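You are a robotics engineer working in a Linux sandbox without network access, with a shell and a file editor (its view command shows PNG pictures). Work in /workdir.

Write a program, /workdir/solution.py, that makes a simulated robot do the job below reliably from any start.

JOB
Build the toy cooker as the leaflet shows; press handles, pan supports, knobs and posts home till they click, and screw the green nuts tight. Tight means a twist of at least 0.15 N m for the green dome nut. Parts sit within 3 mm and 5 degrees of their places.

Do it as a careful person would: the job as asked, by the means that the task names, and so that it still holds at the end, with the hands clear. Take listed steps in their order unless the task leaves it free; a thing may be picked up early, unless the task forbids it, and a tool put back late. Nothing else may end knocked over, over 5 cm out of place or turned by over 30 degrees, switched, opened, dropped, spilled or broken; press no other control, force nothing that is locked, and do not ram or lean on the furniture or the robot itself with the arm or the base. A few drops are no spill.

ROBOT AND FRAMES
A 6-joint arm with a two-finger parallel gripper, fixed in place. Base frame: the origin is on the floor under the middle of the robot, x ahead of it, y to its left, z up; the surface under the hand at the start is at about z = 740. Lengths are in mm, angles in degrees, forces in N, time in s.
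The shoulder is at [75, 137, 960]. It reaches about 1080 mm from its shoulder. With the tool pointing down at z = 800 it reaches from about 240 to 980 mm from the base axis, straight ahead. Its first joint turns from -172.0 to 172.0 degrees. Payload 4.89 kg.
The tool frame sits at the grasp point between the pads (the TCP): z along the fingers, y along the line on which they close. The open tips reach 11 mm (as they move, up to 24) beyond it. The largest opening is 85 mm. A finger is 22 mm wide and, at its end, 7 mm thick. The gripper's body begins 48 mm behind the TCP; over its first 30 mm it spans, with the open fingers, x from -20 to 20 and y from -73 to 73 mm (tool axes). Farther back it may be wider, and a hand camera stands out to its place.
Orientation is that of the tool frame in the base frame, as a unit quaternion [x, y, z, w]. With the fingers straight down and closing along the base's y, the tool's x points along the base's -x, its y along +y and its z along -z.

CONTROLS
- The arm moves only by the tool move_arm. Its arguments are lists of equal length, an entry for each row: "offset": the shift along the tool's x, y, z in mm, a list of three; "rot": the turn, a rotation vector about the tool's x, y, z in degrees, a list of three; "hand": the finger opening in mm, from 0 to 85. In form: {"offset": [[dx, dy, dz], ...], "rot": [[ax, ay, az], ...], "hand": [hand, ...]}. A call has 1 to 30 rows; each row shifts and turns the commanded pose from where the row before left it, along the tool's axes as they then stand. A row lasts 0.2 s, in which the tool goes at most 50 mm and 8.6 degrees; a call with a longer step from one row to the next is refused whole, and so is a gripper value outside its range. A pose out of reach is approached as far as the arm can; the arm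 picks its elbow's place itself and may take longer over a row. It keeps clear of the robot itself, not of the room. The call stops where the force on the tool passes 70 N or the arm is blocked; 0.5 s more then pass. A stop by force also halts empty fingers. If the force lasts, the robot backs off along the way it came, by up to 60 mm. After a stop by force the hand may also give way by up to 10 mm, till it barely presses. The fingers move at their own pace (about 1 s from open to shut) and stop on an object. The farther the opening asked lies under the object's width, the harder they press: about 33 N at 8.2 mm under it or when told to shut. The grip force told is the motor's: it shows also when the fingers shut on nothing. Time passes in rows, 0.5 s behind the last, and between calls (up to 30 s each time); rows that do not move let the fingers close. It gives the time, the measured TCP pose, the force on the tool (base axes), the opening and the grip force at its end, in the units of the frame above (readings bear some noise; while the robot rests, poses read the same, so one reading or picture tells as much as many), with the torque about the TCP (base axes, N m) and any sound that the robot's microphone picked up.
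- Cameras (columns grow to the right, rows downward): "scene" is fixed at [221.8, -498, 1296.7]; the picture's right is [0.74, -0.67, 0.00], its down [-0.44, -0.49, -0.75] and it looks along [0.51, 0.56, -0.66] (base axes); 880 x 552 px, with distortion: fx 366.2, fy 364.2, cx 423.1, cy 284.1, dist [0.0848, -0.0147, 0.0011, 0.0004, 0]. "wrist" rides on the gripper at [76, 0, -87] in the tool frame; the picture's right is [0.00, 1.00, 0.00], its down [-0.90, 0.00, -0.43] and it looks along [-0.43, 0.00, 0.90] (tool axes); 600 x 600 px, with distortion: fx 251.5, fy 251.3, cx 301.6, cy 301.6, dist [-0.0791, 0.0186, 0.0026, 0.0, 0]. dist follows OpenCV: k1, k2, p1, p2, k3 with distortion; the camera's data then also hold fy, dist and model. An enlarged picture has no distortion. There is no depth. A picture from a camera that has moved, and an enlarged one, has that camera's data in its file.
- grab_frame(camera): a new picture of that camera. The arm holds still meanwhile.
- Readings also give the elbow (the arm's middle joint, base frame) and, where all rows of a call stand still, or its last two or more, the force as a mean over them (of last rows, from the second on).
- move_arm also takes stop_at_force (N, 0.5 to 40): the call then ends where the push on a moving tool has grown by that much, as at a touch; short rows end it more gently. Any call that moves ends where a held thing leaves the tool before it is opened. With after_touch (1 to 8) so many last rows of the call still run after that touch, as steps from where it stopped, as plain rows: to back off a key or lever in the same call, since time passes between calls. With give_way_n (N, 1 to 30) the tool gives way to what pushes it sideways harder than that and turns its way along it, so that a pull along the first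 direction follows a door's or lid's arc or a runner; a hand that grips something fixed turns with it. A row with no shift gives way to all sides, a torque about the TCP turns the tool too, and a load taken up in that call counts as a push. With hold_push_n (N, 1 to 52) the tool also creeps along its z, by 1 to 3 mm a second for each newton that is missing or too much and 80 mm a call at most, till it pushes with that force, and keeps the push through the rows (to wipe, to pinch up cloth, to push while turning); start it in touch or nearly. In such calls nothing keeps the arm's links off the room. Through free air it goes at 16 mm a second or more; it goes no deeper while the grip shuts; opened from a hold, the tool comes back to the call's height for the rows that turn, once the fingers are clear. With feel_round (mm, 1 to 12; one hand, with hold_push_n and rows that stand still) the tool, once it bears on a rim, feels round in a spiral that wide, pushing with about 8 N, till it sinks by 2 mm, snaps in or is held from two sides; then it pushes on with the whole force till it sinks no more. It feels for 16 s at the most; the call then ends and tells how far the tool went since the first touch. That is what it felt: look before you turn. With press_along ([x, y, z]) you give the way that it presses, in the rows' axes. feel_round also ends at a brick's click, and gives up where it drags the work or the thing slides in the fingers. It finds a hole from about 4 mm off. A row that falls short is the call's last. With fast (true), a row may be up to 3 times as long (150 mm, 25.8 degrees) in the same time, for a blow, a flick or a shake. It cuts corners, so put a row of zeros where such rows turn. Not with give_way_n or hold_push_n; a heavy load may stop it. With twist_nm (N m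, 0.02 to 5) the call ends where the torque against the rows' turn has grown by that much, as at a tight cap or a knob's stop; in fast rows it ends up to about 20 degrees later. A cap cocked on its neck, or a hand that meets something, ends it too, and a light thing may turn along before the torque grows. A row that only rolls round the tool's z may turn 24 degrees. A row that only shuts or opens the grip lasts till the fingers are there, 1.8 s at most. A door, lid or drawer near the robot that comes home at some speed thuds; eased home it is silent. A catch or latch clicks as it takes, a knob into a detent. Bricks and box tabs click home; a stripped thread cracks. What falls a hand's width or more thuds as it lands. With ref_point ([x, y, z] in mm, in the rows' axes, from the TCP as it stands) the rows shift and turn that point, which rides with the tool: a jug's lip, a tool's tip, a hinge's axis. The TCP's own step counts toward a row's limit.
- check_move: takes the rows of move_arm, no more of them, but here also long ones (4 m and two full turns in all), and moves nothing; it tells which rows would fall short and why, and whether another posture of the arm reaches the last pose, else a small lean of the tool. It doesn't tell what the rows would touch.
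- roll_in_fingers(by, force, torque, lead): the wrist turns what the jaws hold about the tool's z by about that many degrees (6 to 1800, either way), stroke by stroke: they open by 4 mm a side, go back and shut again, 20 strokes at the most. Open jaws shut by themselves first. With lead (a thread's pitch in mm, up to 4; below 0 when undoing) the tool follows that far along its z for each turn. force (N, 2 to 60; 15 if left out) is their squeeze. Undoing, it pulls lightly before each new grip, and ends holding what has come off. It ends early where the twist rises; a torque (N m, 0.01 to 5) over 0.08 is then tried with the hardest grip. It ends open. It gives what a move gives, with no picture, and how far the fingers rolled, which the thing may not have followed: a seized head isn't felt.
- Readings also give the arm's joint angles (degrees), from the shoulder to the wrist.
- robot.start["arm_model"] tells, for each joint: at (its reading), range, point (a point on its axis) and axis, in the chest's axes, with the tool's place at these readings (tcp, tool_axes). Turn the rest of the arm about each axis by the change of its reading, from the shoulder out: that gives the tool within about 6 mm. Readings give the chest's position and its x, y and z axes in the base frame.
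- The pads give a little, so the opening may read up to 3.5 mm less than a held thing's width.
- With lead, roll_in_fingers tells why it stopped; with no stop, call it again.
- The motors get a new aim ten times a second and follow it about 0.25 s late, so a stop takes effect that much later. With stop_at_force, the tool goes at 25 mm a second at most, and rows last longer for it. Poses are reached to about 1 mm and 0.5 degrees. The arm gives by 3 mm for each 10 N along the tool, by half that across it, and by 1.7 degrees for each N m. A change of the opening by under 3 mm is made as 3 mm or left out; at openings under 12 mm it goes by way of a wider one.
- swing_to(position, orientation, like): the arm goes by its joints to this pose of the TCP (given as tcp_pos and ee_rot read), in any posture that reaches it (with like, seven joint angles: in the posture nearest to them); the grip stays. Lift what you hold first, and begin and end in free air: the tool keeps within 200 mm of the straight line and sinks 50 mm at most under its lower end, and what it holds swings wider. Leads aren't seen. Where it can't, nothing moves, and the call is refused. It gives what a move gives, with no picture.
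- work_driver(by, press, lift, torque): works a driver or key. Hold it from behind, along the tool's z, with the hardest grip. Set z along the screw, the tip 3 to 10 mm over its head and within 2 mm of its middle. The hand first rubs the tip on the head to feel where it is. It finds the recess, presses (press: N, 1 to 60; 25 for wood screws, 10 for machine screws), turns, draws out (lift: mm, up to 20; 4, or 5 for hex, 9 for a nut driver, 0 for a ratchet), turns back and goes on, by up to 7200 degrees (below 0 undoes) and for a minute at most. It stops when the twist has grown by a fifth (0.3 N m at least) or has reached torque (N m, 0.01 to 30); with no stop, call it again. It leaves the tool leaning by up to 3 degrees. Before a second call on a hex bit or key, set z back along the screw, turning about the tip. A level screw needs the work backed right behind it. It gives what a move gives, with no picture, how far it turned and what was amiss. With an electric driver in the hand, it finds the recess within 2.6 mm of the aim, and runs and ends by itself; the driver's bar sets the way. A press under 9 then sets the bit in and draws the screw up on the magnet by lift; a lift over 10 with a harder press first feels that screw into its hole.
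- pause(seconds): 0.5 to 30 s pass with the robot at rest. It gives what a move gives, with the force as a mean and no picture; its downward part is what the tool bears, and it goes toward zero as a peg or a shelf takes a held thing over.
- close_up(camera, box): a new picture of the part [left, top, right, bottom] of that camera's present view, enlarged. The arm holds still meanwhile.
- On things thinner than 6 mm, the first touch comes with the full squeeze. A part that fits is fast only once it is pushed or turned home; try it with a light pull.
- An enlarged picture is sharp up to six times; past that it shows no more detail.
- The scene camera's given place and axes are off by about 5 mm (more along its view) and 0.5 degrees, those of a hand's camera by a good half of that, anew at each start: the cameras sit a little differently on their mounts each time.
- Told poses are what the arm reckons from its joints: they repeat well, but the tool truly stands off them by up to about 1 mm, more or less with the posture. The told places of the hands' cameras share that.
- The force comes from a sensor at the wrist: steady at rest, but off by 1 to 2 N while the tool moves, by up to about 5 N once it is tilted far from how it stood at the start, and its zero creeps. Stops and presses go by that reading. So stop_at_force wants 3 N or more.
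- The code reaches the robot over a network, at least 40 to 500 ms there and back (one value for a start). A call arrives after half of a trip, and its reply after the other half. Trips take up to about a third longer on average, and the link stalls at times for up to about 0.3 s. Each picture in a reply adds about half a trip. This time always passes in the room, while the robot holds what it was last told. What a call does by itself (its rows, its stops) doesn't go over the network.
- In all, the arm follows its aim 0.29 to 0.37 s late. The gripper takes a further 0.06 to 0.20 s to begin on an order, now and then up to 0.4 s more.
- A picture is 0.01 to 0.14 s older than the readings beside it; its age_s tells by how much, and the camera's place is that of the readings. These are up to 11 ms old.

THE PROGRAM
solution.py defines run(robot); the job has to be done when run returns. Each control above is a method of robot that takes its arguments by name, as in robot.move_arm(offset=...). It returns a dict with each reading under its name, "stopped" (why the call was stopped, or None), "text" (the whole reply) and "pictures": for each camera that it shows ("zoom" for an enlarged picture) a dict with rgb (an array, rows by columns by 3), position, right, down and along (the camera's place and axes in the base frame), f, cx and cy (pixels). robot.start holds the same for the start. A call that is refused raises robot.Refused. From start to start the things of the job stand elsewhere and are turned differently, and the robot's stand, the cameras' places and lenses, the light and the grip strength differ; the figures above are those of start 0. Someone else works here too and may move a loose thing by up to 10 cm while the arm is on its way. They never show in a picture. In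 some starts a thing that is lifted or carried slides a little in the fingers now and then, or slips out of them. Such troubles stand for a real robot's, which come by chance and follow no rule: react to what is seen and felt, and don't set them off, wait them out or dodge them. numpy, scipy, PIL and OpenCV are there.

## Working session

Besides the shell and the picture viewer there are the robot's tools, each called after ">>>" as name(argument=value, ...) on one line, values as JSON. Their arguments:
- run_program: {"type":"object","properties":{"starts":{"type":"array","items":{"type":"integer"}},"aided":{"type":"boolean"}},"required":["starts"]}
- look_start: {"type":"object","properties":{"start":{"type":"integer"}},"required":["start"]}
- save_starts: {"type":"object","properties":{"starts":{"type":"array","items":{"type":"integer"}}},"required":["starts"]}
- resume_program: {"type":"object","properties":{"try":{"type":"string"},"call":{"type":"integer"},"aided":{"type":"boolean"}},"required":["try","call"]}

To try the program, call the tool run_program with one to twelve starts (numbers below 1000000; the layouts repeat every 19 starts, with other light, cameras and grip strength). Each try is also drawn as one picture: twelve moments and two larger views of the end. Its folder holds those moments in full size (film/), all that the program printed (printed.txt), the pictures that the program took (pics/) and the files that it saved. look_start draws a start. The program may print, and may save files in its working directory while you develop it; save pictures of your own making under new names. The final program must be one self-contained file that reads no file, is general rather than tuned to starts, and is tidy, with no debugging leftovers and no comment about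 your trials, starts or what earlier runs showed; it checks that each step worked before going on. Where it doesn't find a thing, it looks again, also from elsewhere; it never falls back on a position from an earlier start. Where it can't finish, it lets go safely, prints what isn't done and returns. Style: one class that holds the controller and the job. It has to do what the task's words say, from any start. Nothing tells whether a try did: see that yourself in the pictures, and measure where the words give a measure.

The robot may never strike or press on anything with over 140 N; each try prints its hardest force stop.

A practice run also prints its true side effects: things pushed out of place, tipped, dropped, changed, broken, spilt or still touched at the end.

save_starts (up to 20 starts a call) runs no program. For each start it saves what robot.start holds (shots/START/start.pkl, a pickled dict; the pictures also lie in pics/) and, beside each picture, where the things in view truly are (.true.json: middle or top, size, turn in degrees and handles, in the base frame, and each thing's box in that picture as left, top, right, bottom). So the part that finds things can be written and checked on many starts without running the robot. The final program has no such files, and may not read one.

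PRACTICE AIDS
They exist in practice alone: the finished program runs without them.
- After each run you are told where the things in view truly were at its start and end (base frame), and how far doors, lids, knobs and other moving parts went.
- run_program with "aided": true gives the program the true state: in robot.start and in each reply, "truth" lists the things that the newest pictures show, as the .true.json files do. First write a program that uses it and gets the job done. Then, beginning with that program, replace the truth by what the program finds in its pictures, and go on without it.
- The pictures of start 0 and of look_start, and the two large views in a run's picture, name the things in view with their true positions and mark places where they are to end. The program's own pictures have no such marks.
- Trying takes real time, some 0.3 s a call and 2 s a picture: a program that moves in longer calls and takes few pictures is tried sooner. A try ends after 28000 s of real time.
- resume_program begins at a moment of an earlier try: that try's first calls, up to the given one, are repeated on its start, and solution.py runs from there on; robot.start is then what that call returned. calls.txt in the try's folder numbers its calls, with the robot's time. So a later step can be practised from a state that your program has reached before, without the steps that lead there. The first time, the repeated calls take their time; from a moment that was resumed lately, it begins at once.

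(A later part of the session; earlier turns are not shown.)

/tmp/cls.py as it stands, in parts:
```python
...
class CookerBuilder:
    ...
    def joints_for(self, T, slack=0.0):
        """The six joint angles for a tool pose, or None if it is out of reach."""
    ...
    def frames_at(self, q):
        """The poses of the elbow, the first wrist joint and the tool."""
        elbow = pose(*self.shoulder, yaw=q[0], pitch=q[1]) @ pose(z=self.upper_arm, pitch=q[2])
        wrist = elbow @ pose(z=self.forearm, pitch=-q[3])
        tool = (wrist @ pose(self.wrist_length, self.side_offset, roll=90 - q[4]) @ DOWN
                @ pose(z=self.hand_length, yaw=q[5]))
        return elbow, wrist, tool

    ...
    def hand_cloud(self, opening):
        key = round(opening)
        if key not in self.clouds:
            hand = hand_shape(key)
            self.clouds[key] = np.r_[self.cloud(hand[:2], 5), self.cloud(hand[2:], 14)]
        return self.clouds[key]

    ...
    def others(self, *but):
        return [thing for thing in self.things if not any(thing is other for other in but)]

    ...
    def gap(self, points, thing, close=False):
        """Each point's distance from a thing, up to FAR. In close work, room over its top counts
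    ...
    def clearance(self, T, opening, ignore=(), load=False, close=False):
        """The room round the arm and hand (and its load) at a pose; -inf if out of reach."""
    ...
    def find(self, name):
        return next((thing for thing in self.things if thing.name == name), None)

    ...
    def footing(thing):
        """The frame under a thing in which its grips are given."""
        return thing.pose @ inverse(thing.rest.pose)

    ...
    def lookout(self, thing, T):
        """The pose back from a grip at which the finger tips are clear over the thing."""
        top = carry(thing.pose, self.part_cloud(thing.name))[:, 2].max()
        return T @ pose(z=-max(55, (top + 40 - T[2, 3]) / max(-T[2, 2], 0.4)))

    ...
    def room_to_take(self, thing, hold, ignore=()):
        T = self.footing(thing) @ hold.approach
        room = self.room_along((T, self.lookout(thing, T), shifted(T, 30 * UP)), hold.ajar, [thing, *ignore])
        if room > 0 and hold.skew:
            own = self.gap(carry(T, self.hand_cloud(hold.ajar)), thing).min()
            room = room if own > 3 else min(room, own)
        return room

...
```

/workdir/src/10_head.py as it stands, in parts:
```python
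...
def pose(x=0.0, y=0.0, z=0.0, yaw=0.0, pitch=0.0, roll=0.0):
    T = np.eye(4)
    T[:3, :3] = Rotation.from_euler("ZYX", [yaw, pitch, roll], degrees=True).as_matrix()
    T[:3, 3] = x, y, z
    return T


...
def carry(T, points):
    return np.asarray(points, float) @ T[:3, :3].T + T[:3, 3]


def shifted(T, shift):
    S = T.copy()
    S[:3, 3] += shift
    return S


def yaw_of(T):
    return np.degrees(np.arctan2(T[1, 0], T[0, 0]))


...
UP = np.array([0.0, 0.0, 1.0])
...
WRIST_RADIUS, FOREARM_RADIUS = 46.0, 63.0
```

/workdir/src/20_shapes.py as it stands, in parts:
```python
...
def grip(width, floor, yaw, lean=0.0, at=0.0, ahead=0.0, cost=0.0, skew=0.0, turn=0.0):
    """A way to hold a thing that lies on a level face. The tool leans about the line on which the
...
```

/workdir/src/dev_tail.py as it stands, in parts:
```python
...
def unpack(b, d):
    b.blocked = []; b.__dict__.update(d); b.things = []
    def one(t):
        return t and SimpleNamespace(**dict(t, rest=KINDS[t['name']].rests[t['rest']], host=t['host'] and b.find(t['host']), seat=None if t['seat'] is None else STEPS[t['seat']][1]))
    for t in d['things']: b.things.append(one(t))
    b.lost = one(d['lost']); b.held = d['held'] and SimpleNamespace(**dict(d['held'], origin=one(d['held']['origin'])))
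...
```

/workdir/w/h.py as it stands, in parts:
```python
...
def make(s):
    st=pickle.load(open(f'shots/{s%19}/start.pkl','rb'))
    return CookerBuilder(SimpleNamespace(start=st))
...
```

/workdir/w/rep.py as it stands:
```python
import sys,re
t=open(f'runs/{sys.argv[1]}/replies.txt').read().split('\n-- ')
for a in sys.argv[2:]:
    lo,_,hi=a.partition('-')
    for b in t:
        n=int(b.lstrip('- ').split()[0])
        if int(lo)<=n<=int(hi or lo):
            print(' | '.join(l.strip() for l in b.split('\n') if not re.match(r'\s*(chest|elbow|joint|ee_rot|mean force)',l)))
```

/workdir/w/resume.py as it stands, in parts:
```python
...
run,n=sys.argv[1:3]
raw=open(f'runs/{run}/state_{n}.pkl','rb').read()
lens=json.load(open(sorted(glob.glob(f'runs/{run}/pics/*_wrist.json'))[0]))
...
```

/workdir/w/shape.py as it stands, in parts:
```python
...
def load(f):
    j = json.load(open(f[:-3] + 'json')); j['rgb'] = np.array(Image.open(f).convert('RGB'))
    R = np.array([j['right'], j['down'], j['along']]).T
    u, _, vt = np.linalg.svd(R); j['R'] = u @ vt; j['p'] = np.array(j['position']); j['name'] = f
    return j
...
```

```bash
cd /workdir && cat w/pick.py | head -30; ls runs/019_start42/pics | sed -n '1,400p' | tr '\n' ' ' | cut -c1-1500; python3 w/rep.py 019_start42 323-327 | cut -c1-420
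```

```text
# python3 w/pick.py size cols run:call ... : overlays of recorded fits
__name__='x'; exec(open('w/rec.py').read())
b=make(0); ims=[]; size=int(sys.argv[1])
for a in sys.argv[3:]:
    run,call=a.split(':')
    for r in records(run):
        if str(r['call']) in call.split(','):
          for v in restore(b,run,r):
            im=overlay(b,v,r['name'],r['after'],size,ignore=own(b,r),load=r['tag']!='load')
            cv2.putText(im,f"{run[4:]} {r['call']} {r['tag']}",(4,16),0,.5,(0,255,255),1); ims.append(im)
sheet(ims,int(sys.argv[2]))
000_scene.json 000_scene.png 000_wrist.json 000_wrist.png 002_wrist.json 002_wrist.png 005_wrist.json 005_wrist.png 007_wrist.json 007_wrist.png 010_wrist.json 010_wrist.png 012_wrist.json 012_wrist.png 015_wrist.json 015_wrist.png 018_wrist.json 018_wrist.png 022_wrist.json 022_wrist.png 024_wrist.json 024_wrist.png 028_wrist.json 028_wrist.png 031_wrist.json 031_wrist.png 033_wrist.json 033_wrist.png 038_zoom.json 038_zoom.png 049_zoom.json 049_zoom.png 050_wrist.json 050_wrist.png 059_zoom.json 059_zoom.png 064_zoom.json 064_zoom.png 074_zoom.json 074_zoom.png 083_zoom.json 083_zoom.png 093_zoom.json 093_zoom.png 094_wrist.json 094_wrist.png 104_zoom.json 104_zoom.png 108_zoom.json 108_zoom.png 119_zoom.json 119_zoom.png 120_wrist.json 120_wrist.png 131_zoom.json 131_zoom.png 143_zoom.json 143_zoom.png 152_zoom.json 152_zoom.png 153_wrist.json 153_wrist.png 165_zoom.json 165_zoom.png 176_zoom.json 176_zoom.png 185_zoom.json 185_zoom.png 186_wrist.json 186_wrist.png 194_zoom.json 194_zoom.png 197_zoom.json 197_zoom.png 206_zoom.json 206_zoom.png 207_wrist.json 207_wrist.png 215_zoom.json 215_zoom.png 218_zoom.json 218_zoom.png 227_zoom.json 227_zoom.png 228_wrist.json 228_wrist.png 236_zoom.json 236_zoom.png 239_zoom.json 239_zoom.png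 248_zoom.json 248_zoom.png 249_wrist.json 249_wrist.png 256_zoom.json 256_zoom.png 259_zoom.json 259_zoom.png 268_zoom.json 268_zoom.png 269_wrist.json 269_wrist.png 277_zoom.json 277_zoom.png 280_zoom.json 280_zoom.png 289_zoom.json 289_zoom.
323 grab_frame {'camera': 'wrist'} | taken
324 move_arm {'offset': [0.3, -7.7, 0.0], 'rot': 3, 'hand': 0.0} | time: 734.4 | tcp_pos: [777.0, 35.2, 996.9] | wrist_force: [0.5, 0.9, -0.7] | wrist_torque: [-0.1, 0.13, -0.01] | grip_width: 4.8 | gripper_force: 26.0
325 move_arm {'offset': [0.0, -0.0, 38.0], 'rot': 12, 'hand': 0.0, 'stop_at_force': 5} | time: 736.9 | tcp_pos: [777.3, 35.2, 972.2] | wrist_force: [0.0, 0.9, -0.8] | wrist_torque: [-0.09, 0.03, 0.02] | grip_width: 4.8 | gripper_force: 26.5 | stopped in row 9: the force on the tool changed by as much as was asked; the commanded pose now lies on the row's line, as far along as the tool got
326 move_arm {'offset': [0.0, 0.0, 0.0], 'rot': 5, 'hand': 0.0, 'hold_push_n': 6, 'press_along': [-0.0014, 0.0042, 1.0]} | time: 738.7 | tcp_pos: [777.3, 35.1, 970.2] | wrist_force: [-0.3, 0.4, 5.1] | wrist_torque: [0.18, 0.08, 0.03] | grip_width: 4.8 | gripper_force: 26.5
327 move_arm {'offset': [0.1, -0.0, -12.0], 'rot': 5, 'hand': 0.0} | time: 740.5 | tcp_pos: [776.6, 35.3, 979.6] | wrist_force: [0.3, 0.9, -1.7] | wrist_torque: [-0.12, 0.09, 0.0] | grip_width: 4.8 | gripper_force: 27.4
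```

```bash
cd /workdir && python3 w/pick.py 600 2 019_start42:323,328,338 019_start51:500
```

```text
(no output)
```

View /workdir/w/a.png

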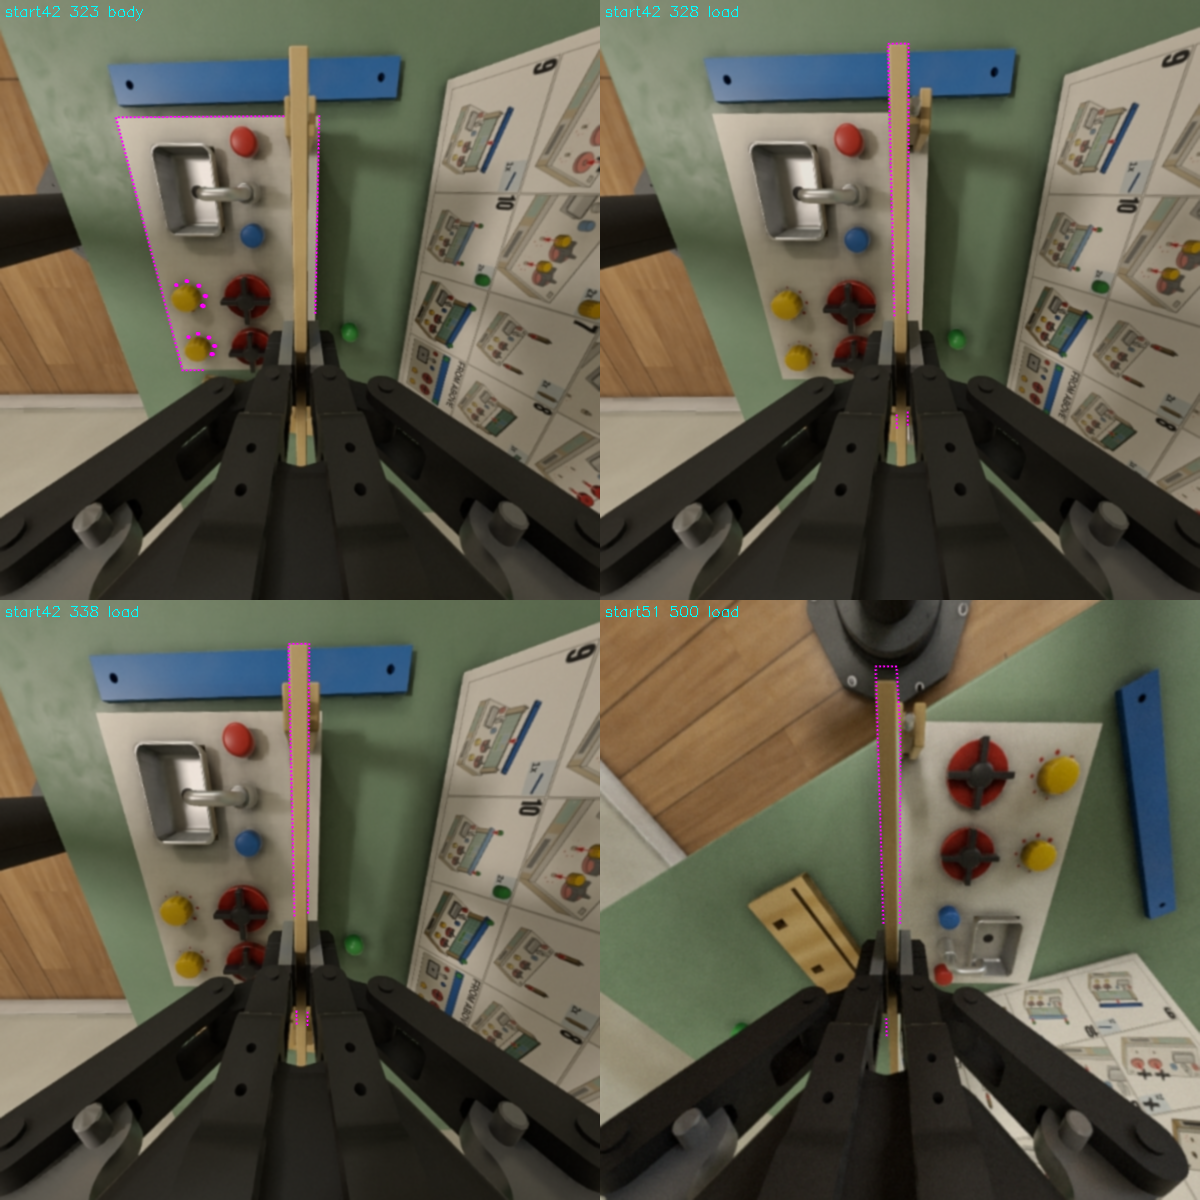

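```bash
cd /workdir && grep -E "sits post|sits panel|look post|load post" runs/019_start45/log.txt | cut -c1-80; ls runs/019_start45/pics | grep png | tail -28 | tr '\n' ' '
```

```text
[271 588] look post [ 0.02 -0.7   0.    0.    0.   -0.31] share 0.98 212 218
[279 606] load post [-0.4  0.2 -0.1  0.4 -0.2 -0.2] 0.9 125 143
[279 606] load post [-0.5  0.2  0.   0.4 -0.2 -0.2] 0.9 129 143
[289 622] sits post [ 0.86 -0.82  0.68] share 0.97 276 278
[300 642] look post [-0.1  -0.36  0.    0.    0.   -0.35] share 0.95 217 229
[308 660] load post [-0.4  0.2 -0.1  0.5 -0.5 -0.1] 0.86 120 144
[308 660] load post [ 0.4  0.2 -1.   0.5 -1.  -0. ] 0.85 119 145
[316 673] sits post [ 1.14 -0.67  0.59] share 0.95 269 283
[364 770] sits panel [ 0.01 -0.01  0.05] share 0.69 286 726
384_wrist.png 389_wrist.png 398_wrist.png 406_zoom.png 408_zoom.png 411_zoom.png 413_zoom.png 417_zoom.png 425_wrist.png 426_wrist.png 431_wrist.png 438_wrist.png 445_zoom.png 448_zoom.png 456_zoom.png 457_wrist.png 462_zoom.png 479_zoom.png 482_zoom.png 491_zoom.png 492_wrist.png 494_wrist.png 496_wrist.png 498_wrist.png 500_zoom.png 501_wrist.png 506_zoom.png 522_zoom.png 
```

```bash
cd /workdir && python3 w/pick.py 600 2 019_start45:271,289,316 019_start42:289
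```

```text
(no output)
```

View /workdir/w/a.png

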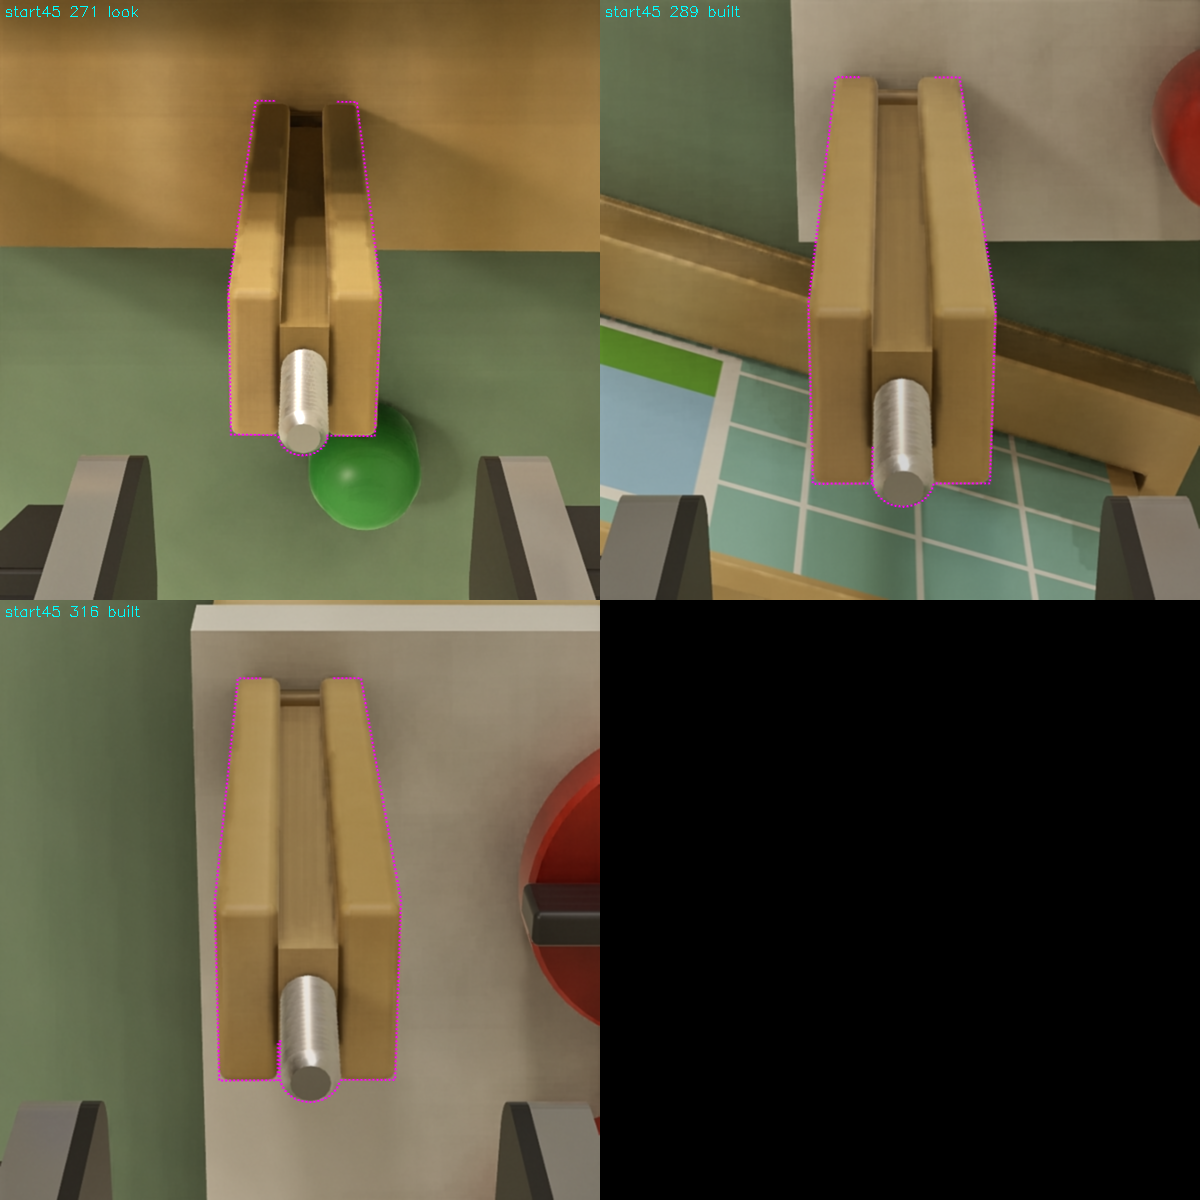

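```bash
cd /workdir && for s in 45 39 40 41 46 48 55 56; do echo == $s; sed -n '/===== 13/,$p' runs/019_start$s/log.txt | grep -E "load rail|gauged|down|further|felt" | cut -c1-100 | awk '{$1="";$2="";print}' | sed 's/ F .*//' | tr '\n' ';' | cut -c1-900; echo; done; ls runs/018_start22
```

```text
== 45
  load rail [ 0.4 0.1 0.4 0. -0.2 -0. ] 0.45 189 213;  load rail [ 0.7 0.1 0.9 0. -0.1 -0. ] 0.55 194 214;  gauged off [ 0.69 -6.81 17.72 -0.14 -0.04 0.13];  load rail [-0.3 -0.1 -0. -0. -0. -0. ] 0.64 133 213;  down off [-0.45 -0.13 12.97 -0.07 0.09 0.16];  load rail [-0.1 -0.1 -0. -0. 0. 0. ] 0.62 116 212;  further off [-0.08 0.33 0.8 0. 0. 0.16];  gauged off [-5.65 -3.94 7.61 -0.33 -0.07 0.04];  down off [ 0.48 0.2 6.8 -0.04 0.06 0.07];  gauged off [ 7.26 2.03 8.03 0.22 -0.07 -0.12];  down off [ 0. -0.19 6.9 0.07 -0.14 -0.11];

== 39
  load rail [ 0.1 -0.4 0.2 0. -0.2 0.2] 0.84 169 205;  load rail [ 0.1 -0.6 2.8 0. 1. 0.4] 0.84 193 205;  gauged off [-0.87 7.24 17.93 0.1 0.16 -0.21];  load rail [-0.4 0.1 0. -0. -0. 0.1] 0.77 109 205;  down off [ 0.08 -0.54 12.87 -0.06 -0.1 0.25];  load rail [-0. 0.1 0. -0. 0. -0. ] 0.61 47 205;  further off [ 0.03 -0.46 0.8 -0. -0. 0.1 ];  gauged off [-5.07 -4.88 7.81 0.22 0.02 -0.16];  down off [-0.24 -0.27 8.3 0.18 -0.16 0.25];  felt off [-0.25 -0.83 6.9 -0.03 -1. 0.25];  gauged off [-4.28 -5.78 7.01 0.15 0.06 -0.19];  down off [-0.03 -0.49 6.8 -0.51 0.02 0.26];

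== 40
  load rail [ 0. -0.1 0.2 -0. -0.2 0.1] 0.99 186 188;  load rail [ 0.1 -0.1 -0.5 -0. -0.7 0.1] 0.99 188 188;  load rail [-0.1 -0.3 0.4 0. -0.3 0.3] 0.47 186 206;  load rail [ 0.8 -0.3 2.5 0. 0.6 0.2] 0.54 185 207;  gauged off [ 0.75 6.68 17.86 -0.16 0.28 -0.27];  load rail [ 0.2 -0.1 0. -0. 0. -0.1] 0.64 123 205;  down off [-0.3 0.2 13.2 -0.49 -0. -0.04];  load rail [-0.1 -0.1 -0. -0. -0. 0. ] 0.69 104 206;  further off [-0.2 0.2 1. -0.49 -0. -0.04];  gauged off [-4.03 -5.29 7.71 0.26 -0.04 -0.31];  down off [ 0.07 0.44 7.4 0.04 -0.2 -0.34];  felt off [-0.1 0.54 6.5 -0.2 -0.61 -0.23];  gauged off [-4.1 -5.04 7.39 0.12 -0.08 0.2 ];  down off [ 0.47 -0.02 7.1 -0.04 -0. 0.14];

== 41
  load rail [-0.6 0.2 0.1 -0. -0.2 -0.2] 0.93 144 150;  load rail [-0.8 0.2 0.3 -0. -0.6 -0.2] 0.99 150 150;  load rail [ 0.3 -0.2 0.4 0. -0.2 0.3] 0.57 198 216;  load rail [ 0.4 -0.1 2.2 0. 0.6 0.2] 0.61 201 215;  gauged off [-0.77 -6.04 17.53 0.08 -0.11 0.18];  load rail [-0.6 -0.2 -0. 0. 0. -0.1] 0.66 95 213;  down off [ 0.4 0.35 12.87 -0.08 0.08 -0.13];  load rail [-0.1 -0.1 -0. 0. -0. 0. ] 0.57 44 214;  further off [ 0.2 0.36 1.07 -0.08 0.08 -0.13];  gauged off [ 3.53 5.38 7.99 -0.17 -0.12 0.09];  down off [0.3 0.32 6.8 0.06 0.09 0.1 ];  gauged off [ 6.05 3.97 7.55 -0.23 -0.03 -0.31];  down off [ 0.12 0.6 7.1 0.3 -0.38 -0.14];  felt off [-0.07 0.42 6.59 -0.16 -0.91 0.44];

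== 46
  load rail [-0. 0.1 0.2 -0. -0.1 0.1] 0.45 193 211;  load rail [ 0.8 0.1 0.4 -0. 0.1 0.1] 0.55 194 212;  gauged off [-0.46 -6.84 17.53 0.23 -0.04 0.15];  load rail [ 0.3 -0. 0. 0. -0. 0.1] 0.69 158 210;  down off [ 0.13 0.42 12.81 0.35 0.03 0.01];  load rail [-0. -0. 0. 0. -0. 0.] 0.79 148 210;  further off [0.13 0.42 1.31 0.35 0.03 0.01];  gauged off [ 5.8 4.9 8.06 0.14 0.11 -0.13];  down off [-0.28 -0.04 7.1 0.09 -0.05 -0.15];  felt off [-0.28 -0.32 6.59 -0.29 -0.63 -0.15];  gauged off [ 7.46 1.84 7.11 -0.18 -0.27 -0.03];  down off [0.28 0.01 6.6 0.12 0.04 0.03];

== 48
  load rail [ 0.1 0.2 0.2 -0. 0.2 0.2] 0.77 131 131;  load rail [ 1.2 0.2 0. 0. -0.4 0.2] 0.77 131 131;  load rail [ 0.2 -0. 0.3 -0. 0. 0.1] 0.59 196 212;  load rail [ 0.3 -0.2 2.4 0. 1. 0.2] 0.63 201 215;  gauged off [-0.3 7.33 17.61 -0.25 0.1 -0.14];  load rail [-0.5 0.1 0. -0. 0. -0. ] 0.62 178 212;  down off [ 0.13 -0.43 13.31 0.03 -0.32 -0.12];  load rail [-0.1 -0. 0. -0. -0. 0.1] 0.56 145 213;  further off [-0.05 -0.29 1.15 0.18 -0.15 -0.12];  gauged off [ 6.06 4.19 7.95 -0.04 0.02 0.04];  down off [ 0.55 -0.24 7.1 -0.18 -0.34 0.13];  felt off [ 0.45 -0.38 6.89 -0.72 -0.57 0.13];  gauged off [ 4.58 5.04 7.68 -0.16 -0.02 0.14];  down off [-0.23 0.26 6.8 0.02 0.01 0.11];

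== 55
  load rail [-0. 0.1 0.2 -0. -0.2 0.1] 0.46 203 221;  load rail [ 0.5 0.2 1.9 -0. 0.7 0. ] 0.66 215 223;  gauged off [ 0.16 -6.83 17.86 0.08 0.25 0.1 ];  load rail [-0.2 -0.1 0. -0. -0. -0.1] 0.63 109 223;  down off [ 0.24 0.13 12.87 -0.08 -0.08 -0.11];  load rail [-0. -0. 0. 0. 0. -0.] 0.67 117 223;  further off [ 0.24 0.08 1.07 -0.08 -0.08 -0.27];  gauged off [ 5.04 5.11 7.77 -0.36 0.07 0.18];  down off [-0.37 0.28 7.2 0.14 0.04 0.13];  felt off [-0.41 0.07 6.79 -0.4 -0.85 -0.56];  gauged off [ 5.37 3.42 7.17 -0.24 0.01 -0.34];  down off [ 0.28 0.1 7.4 0.27 -0.34 0.22];  felt off [-0.06 0.15 6.5 -0.3 -0.74 0.22];

== 56
  load rail [ 0.3 -0.1 0.1 0. -0. 0.1] 0.46 196 216;  load rail [ 0.9 -0. 0.4 0. 0.1 0.1] 0.61 206 218;  gauged off [ 0.32 7.02 17.67 0.08 0.12 0.26];  load rail [ 0.1 -0.1 -0. -0. 0. -0.1] 0.65 130 214;  down off [-0.09 0.24 12.47 0.08 -0.08 0.25];  load rail [-0.1 -0. 0. -0. -0. 0. ] 0.65 124 214;  further off [-0.09 0.38 1.17 -0.09 -0.08 0.25];  gauged off [ 4.96 4.87 7.79 -0.16 0.07 -0.04];  down off [ 0.04 0.07 7. 0.15 -0.25 -0.09];  gauged off [-2.01 7. 7.67 -0.24 -0.24 -0.08];  down off [-0.2 0.08 7.2 -0.08 0.01 -0.1 ];  felt off [-0.24 -0.09 6.89 0.66 -0.35 0.04];

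calls.txt
film
film.png
log.txt
pics
printed.txt
rec.pkl
replies.txt
solution.py
state_153.pkl
state_172.pkl
state_192.pkl
state_214.pkl
state_233.pkl
state_254.pkl
state_274.pkl
state_300.pkl
state_328.pkl
state_352.pkl
state_380.pkl
state_415.pkl
state_440.pkl
state_469.pkl
state_48.pkl
state_87.pkl
state_95.pkl
```

```bash
cd /workdir && for d in runs/016_* runs/018_*; do echo -n "$d "; sed -n '/===== 12/,/===== 13/p' $d/log.txt | grep -E "^\[[0-9 ]+\] (down|further)" | awk -F'[][]' '{split($4,a," "); printf "%s(%s,%s,%s) ", substr($3,2,1), a[1],a[2],a[3]}'; echo; done; sed -n '/===== 1 spout/,$p' runs/019_start54/log.txt | head -12 | cut -c1-200; grep -E "spout|mount" runs/019_start54/log.txt | head -4 | cut -c1-200
```

```text
runs/016_start0 d(0.35,0.21,82.31) f(0.36,0.17,0.01) 
runs/016_start1 d(1.08,-0.02,82.64) f(0.46,-0.37,-1.06) 
runs/016_start17 d(0.43,-0.27,82.6) f(0.75,0.31,-0.97) 
runs/016_start2 d(0.02,0.15,82.29) f(0.22,0.45,-0.11) 
runs/016_start4 d(-0.35,-0.59,82.98) f(-0.31,-0.19,-0.47) 
runs/016_start8 d(0.79,-0.39,83.03) f(0.24,-0.04,-1.37) 
runs/018_start22 d(-0.13,-0.03,82.05) f(-0.06,-0.67,-0.45) 
runs/018_start24 d(0.53,-0.14,82.22) f(-0.15,-0.82,2.63) 
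runs/018_start25 d(-0.14,-0.21,82.73) f(0.57,-0.7,0.33) 
runs/018_start26 d(0.83,0.43,82.29) f(1.27,0.65,78.87) d(-1.01,-1.,87.43) d(-0.72,0.48,87.1) d(1.55,0.29,83.18) f(3.59,0.98,76.96) d(-0.13,-0.59,82.61) f(-1.98,-0.55,76.39) d(0.26,0.32,84.44) f(-2.1,0.19,75.57) d(-1.76,0.46,82.4) f(1.13,0.03,77.66) d(3.19,-0.7,82.51) f(0.97,-1.06,43.27) d(0.36,-0.78,82.62) f(0.34,-0.55,26.05) d(-0.13,-0.25,82.22) f(-0.14,0.02,-2.02) 
runs/018_start28 d(0.58,-0.3,81.72) f(0.76,-0.08,-1.31) 
runs/018_start29 d(-0.22,-0.31,82.37) f(-0.22,0.77,0.02) 
runs/018_start30 d(-0.19,-0.17,82.07) f(-0.3,0.61,-0.16) 
runs/018_start31 d(-0.31,-0.1,81.92) f(0.,0.15,-0.51) 
runs/018_start32 d(0.27,0.29,82.21) f(0.09,0.42,-0.29) 
runs/018_start33 d(-0.38,-0.51,82.48) f(-0.66,-0.1,-0.72) d(0.47,-0.08,82.63) f(0.63,0.42,0.09) 
runs/018_start34 d(-0.19,-0.1,82.29) f(-0.88,0.31,-0.54) d(0.02,0.07,88.99) d(0.4,-0.34,88.12) d(-0.92,0.42,92.5) d(1.9,0.42,83.14) f(3.17,0.7,15.24) d(-0.73,-1.92,87.88) d(2.,0.55,84.47) f(2.89,0.61,35.24) d(-2.35,-0.36,90.32) d(2.5,0.04,82.24) f(1.59,0.63,-0.5) d(0.72,-0.38,81.56) f(0.42,-0.19,-0.03) d(0.6,0.24,90.5) d(0.3,0.24,91.59) d(0.84,-0.03,90.21) d(0.69,-0.06,90.86) d(-0.05,0.49,91.44) d(2.89,-0.01,84.42) f(3.92,-0.43,53.07) d(-0.23,-1.09,91.49) d(-0.25,1.13,90.88) d(-1.84,0.41,91.86) d(2.26,0.22,82.24) f(1.93,0.72,-0.7) 
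runs/018_start35 
[45 104] ===== 1 spout
[48 116] look spout [ 2.97 -1.58 -0.    0.    0.   -5.38] share 0.80 218 296
[50 123] look spout [ 0.1   2.31 -0.   -0.    0.   -2.77] share 0.50 54 290
[50 123] SETBACK no way to take the spout to its seat
[64 151] locate body [0.79, 0.28] [([752.1, 17.2], 12.0, 0.67, 500), ([752.1, 17.2], 12.0, 0.67, 502), ([752.1, 17.1], -168.0, 0.31, -386)]
[64 151] locate leaflet [0.85, 0.35] [([1013.3, 38.1], 0.5, 0.62, 160), ([1013.1, 37.6], 0.5, 0.62, 159)]
[64 151] locate block [0.64, 0.23] [([811.1, -207.7], -4.3, 0.77, 453), ([811.2, -207.7], 175.7, 0.65, -66), ([810.2, -207.7], -4.3, 0.83, 409)]
[64 151] shows rail 0.93 20615
[64 151] shows ring 0.91 4129
[64 151] shows ring 0.89 4287
[64 151] shows support 0.56 1524
[64 151] shows support 0.64 2358
[26 52] mount [ -2.32   1.72  -2.6   -0.23   0.11  -0.3  752.22  16.68 800.26  12.05] rms px 0.12
[26 52] mount [ -2.31   1.62  -2.63  -0.25   0.11  -0.32 752.22  16.68 800.26  12.07] rms px 0.11
[26 52] spout [0.78, 0.55, 0.49] [([1056.0, -262.0], -108, 1.3), ([1052.0, -198.0], -64, 0.93), ([1152.0, 628.0], 125, 0.55)]
[45 104] ===== 1 spout
```

```bash
cd /workdir && python3 w/pick.py 500 2 019_start54:48,50 && cat > w/t_dbg2.py <<'E'
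exec(open('w/h.py').read())
run,n,name=sys.argv[1:4]
b=make(int(run.split('start')[1])); unpack(b,pickle.load(open(f'runs/{run}/state_{n}.pkl','rb')))
t=b.find(name); print(t.pose[:3,3],yaw_of(t.pose),[(x.name,x.pose[:3,3].round(),round(yaw_of(x.pose),1)) for x in b.things if np.linalg.norm(x.pose[:2,3]-t.pose[:2,3])<330], b.table.pose[:2,3], yaw_of(b.table.pose), b.table.half)
res=sorted(((float(b.room_to_take(t,h)),h.lean,h.skew,h.width,h.cost,h.turn,i) for i,h in enumerate(t.rest.holds)),reverse=True)
for r in res[:10]:
    h=t.rest.holds[r[-1]]; T=b.footing(t)@h.approach
    print(np.round(r,1),[round(float(b.clearance(S,h.ajar,[t],close=True)),1) for S in (T,b.lookout(t,T),shifted(T,30*UP))],'own',b.gap(carry(T,b.hand_cloud(h.ajar)),t).min().round(1),b.joints_for(T))
print(sum(np.isinf(r[0]) for r in res),len(res))
E
python3 w/t_dbg2.py 019_start54 50 spout; grep -h -E "spout" runs/018_start35/log.txt | head -5 | cut -c1-160
```

```text
[1058.19 -263.75  751.06] -116.64469401698173 [('leaflet', array([1013.,   38.,  740.]), np.float64(0.3)), ('block', array([ 811., -208.,  740.]), np.float64(-4.3)), ('post', array([ 809., -233.,  760.]), np.float64(85.7)), ('panel', array([ 813., -183.,  744.]), np.float64(-4.3)), ('support', array([ 814., -350.,  740.]), np.float64(1.1)), ('spout', array([1058., -264.,  751.]), np.float64(-116.6)), ('red handle', array([ 886., -333.,  740.]), np.float64(-0.0))] [873.   2.] 0.0 [345. 642.]
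[ -2.4 -34.   42.   20.   40.   -0.  130. ] [-2.4, 1.2, -1.8] own 4.0 [-22.46  80.54  26.81 141.31  88.36  -2.44]
[ -2.4 -28.   42.   20.   37.   -0.  114. ] [-2.4, 11.6, 2.6] own 4.5 [-22.38  85.37  13.29 126.63  88.65  -2.53]
[-13.1  34.   28.   20.   35.3   0.  140. ] [-13.1, 17.5, 11.0] own 7.7 [ -20.21   82.89   21.68  137.86   97.39 -168.91]
[-13.1 -34.   28.   20.   35.3  -0.  128. ] [-13.1, 0.2, -1.3] own 7.9 [-20.21  82.89  21.68 137.86  97.39  11.09]
[-14.2  34.   15.   18.6  30.    0.   58. ] [-14.2, 10.5, 5.1] own 5.3 [ -17.83   85.49   15.6   131.71  105.57 -155.61]
[-14.2 -34.   15.   18.6  30.   -0.   49. ] [-14.2, 10.5, 8.8] own 5.3 [-17.83  85.49  15.6  131.71 105.57  24.39]
[-30. -42.  42.  20.  44.  -0. 146.] [-30.0, -1.4, -4.8] own 4.3 [-22.55  78.75  35.75 156.46  87.97  -2.26]
[-36.3 -42.   28.   20.   39.3  -0.  144. ] [-36.3, -7.1, -20.8] own 7.6 [-19.77  80.78  31.2  153.16  99.15  10.3 ]
[-36.3  42.   28.   20.   39.3   0.  156. ] [-36.3, -7.1, -20.8] own 7.1 [ -19.77   80.78   31.2   153.16   99.15 -169.7 ]
[-46.6  42.   15.   18.6  34.    0.   70. ] [-46.6, -5.2, -16.6] own 5.9 [ -16.94   83.05   25.69  146.8   109.28 -157.14]
148 159
[26 52] spout [0.8, 0.63, 0.56] [([1056.0, -266.0], -107, 1.4), ([1157.0, 626.0], 125, 0.63), ([1157.0, -632.0], 55, 0.6)]
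[46 105] ===== 1 spout
[49 119] look spout [-0.45  1.54 -0.    0.    0.   -7.04] share 0.61
[51 122] look spout [-0.26  0.08 -0.    0.   -0.   -0.66] share 0.79
[68 157] shows spout 0.81 532
```

View /workdir/w/a.png

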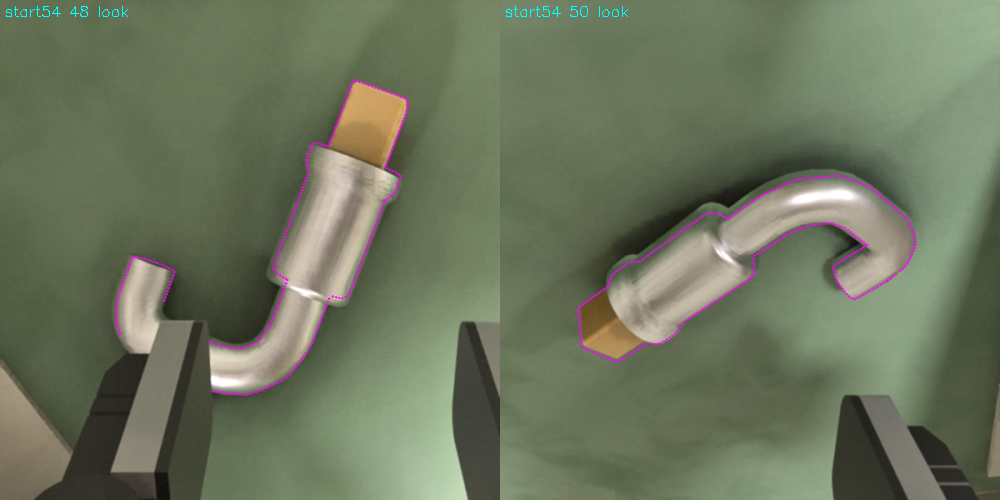

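```bash
cd /workdir && cat >> w/t_dbg2.py <<'E'
def why(T,opening,ign):
    q=b.joints_for(T); elbow,wrist,_=b.frames_at(q); out=[]
    hand=carry(T,b.hand_cloud(opening))
    links=np.r_[carry(T, np.linspace([0, 0, -200], [0, 0, -b.hand_length - 25], 3)),
                      carry(wrist, np.linspace([0, -25, 0], [0, b.side_offset, 0], 5)),
                      carry(wrist, np.linspace([-25, b.side_offset, 0], [70, b.side_offset, 0], 4)),
                      carry(elbow, np.linspace([0, 7, 90], [0, 7, b.forearm], 16))]
    for x in b.others(ign):
        g=b.gap(links,x)-np.repeat([WRIST_RADIUS, FOREARM_RADIUS], [12, 16]); h=b.gap(hand,x)
        if g.min()<20: out.append((x.name,'link',int(g.argmin()),links[g.argmin()].round().tolist(),round(g.min(),1)))
        if h.min()<20: out.append((x.name,'hand',hand[h.argmin()].round().tolist(),round(h.min(),1)))
    return out
print(b.side_offset,b.upper_arm,b.forearm,b.wrist_length,b.hand_length)
for r in res[:5]:
    h=t.rest.holds[r[-1]]; print(r[1:3],why(b.footing(t)@h.approach,h.ajar,t))
res=[]
for lean,skew,at,ahead,floor in itertools.product((-25,-28,-31,-34),(35,42,50,56),(-6,-10,-14),(-5,0,5),(2,6)):
    h=grip(20,floor,0,lean,at,ahead,0,skew); res.append((float(b.room_to_take(t,h)),lean,skew,at,ahead,floor))
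for r in sorted(res,reverse=True)[:12]: print(np.round(r,1))
E
python3 w/t_dbg2.py 019_start54 50 spout | tail -18
```

```text
134.01182000000003 425.0261464792231 391.98196323473337 100.09740999999998 242.02396999999996
(-34, 42) [('leaflet', 'hand', [1031.0, -184.0, 793.0], np.float64(11.2)), ('post', 'link', 24, [743.0, -275.0, 931.0], np.float64(3.8)), ('post', 'link', 5, [814.0, -253.0, 913.0], np.float64(-2.2)), ('panel', 'hand', [926.0, -192.0, 802.0], np.float64(-2.4))]
(-28, 42) [('leaflet', 'hand', [1035.0, -185.0, 798.0], np.float64(12.6)), ('post', 'link', 24, [758.0, -280.0, 944.0], np.float64(13.2)), ('post', 'link', 24, [758.0, -280.0, 944.0], np.float64(13.2)), ('panel', 'hand', [926.0, -191.0, 822.0], np.float64(-2.4))]
(34, 28) [('leaflet', 'hand', [1043.0, -181.0, 814.0], np.float64(8.6)), ('post', 'link', 24, [759.0, -250.0, 929.0], np.float64(-1.4)), ('post', 'link', 26, [796.0, -263.0, 919.0], np.float64(-13.1)), ('panel', 'hand', [938.0, -205.0, 836.0], np.float64(10.6))]
(-34, 28) [('leaflet', 'hand', [1043.0, -179.0, 817.0], np.float64(7.3)), ('post', 'link', 24, [759.0, -250.0, 929.0], np.float64(-1.4)), ('post', 'link', 26, [796.0, -263.0, 919.0], np.float64(-13.1)), ('panel', 'hand', [935.0, -191.0, 830.0], np.float64(-1.5))]
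(34, 15) [('leaflet', 'hand', [1050.0, -170.0, 810.0], np.float64(-2.0)), ('post', 'link', 23, [756.0, -217.0, 934.0], np.float64(1.3)), ('post', 'link', 27, [832.0, -241.0, 918.0], np.float64(-14.2))]
[ 12.7 -31.   50.   -6.    0.    6. ]
[ 12.6 -28.   50.  -10.    0.    6. ]
[ 12.1 -31.   50.   -6.    5.    6. ]
[ 11.9 -28.   50.   -6.    0.    6. ]
[ 11.7 -28.   50.   -6.    0.    2. ]
[ 11.7 -28.   56.   -6.   -5.    6. ]
[ 11.4 -28.   56.   -6.    0.    6. ]
[ 10. -31.  50.  -6.   0.   2.]
[ 10. -31.  50.  -6.   5.   2.]
[ 10. -31.  50. -10.   5.   6.]
[  9.9 -28.   50.  -14.    5.    6. ]
[  9.5 -31.   50.  -14.    5.    6. ]
```

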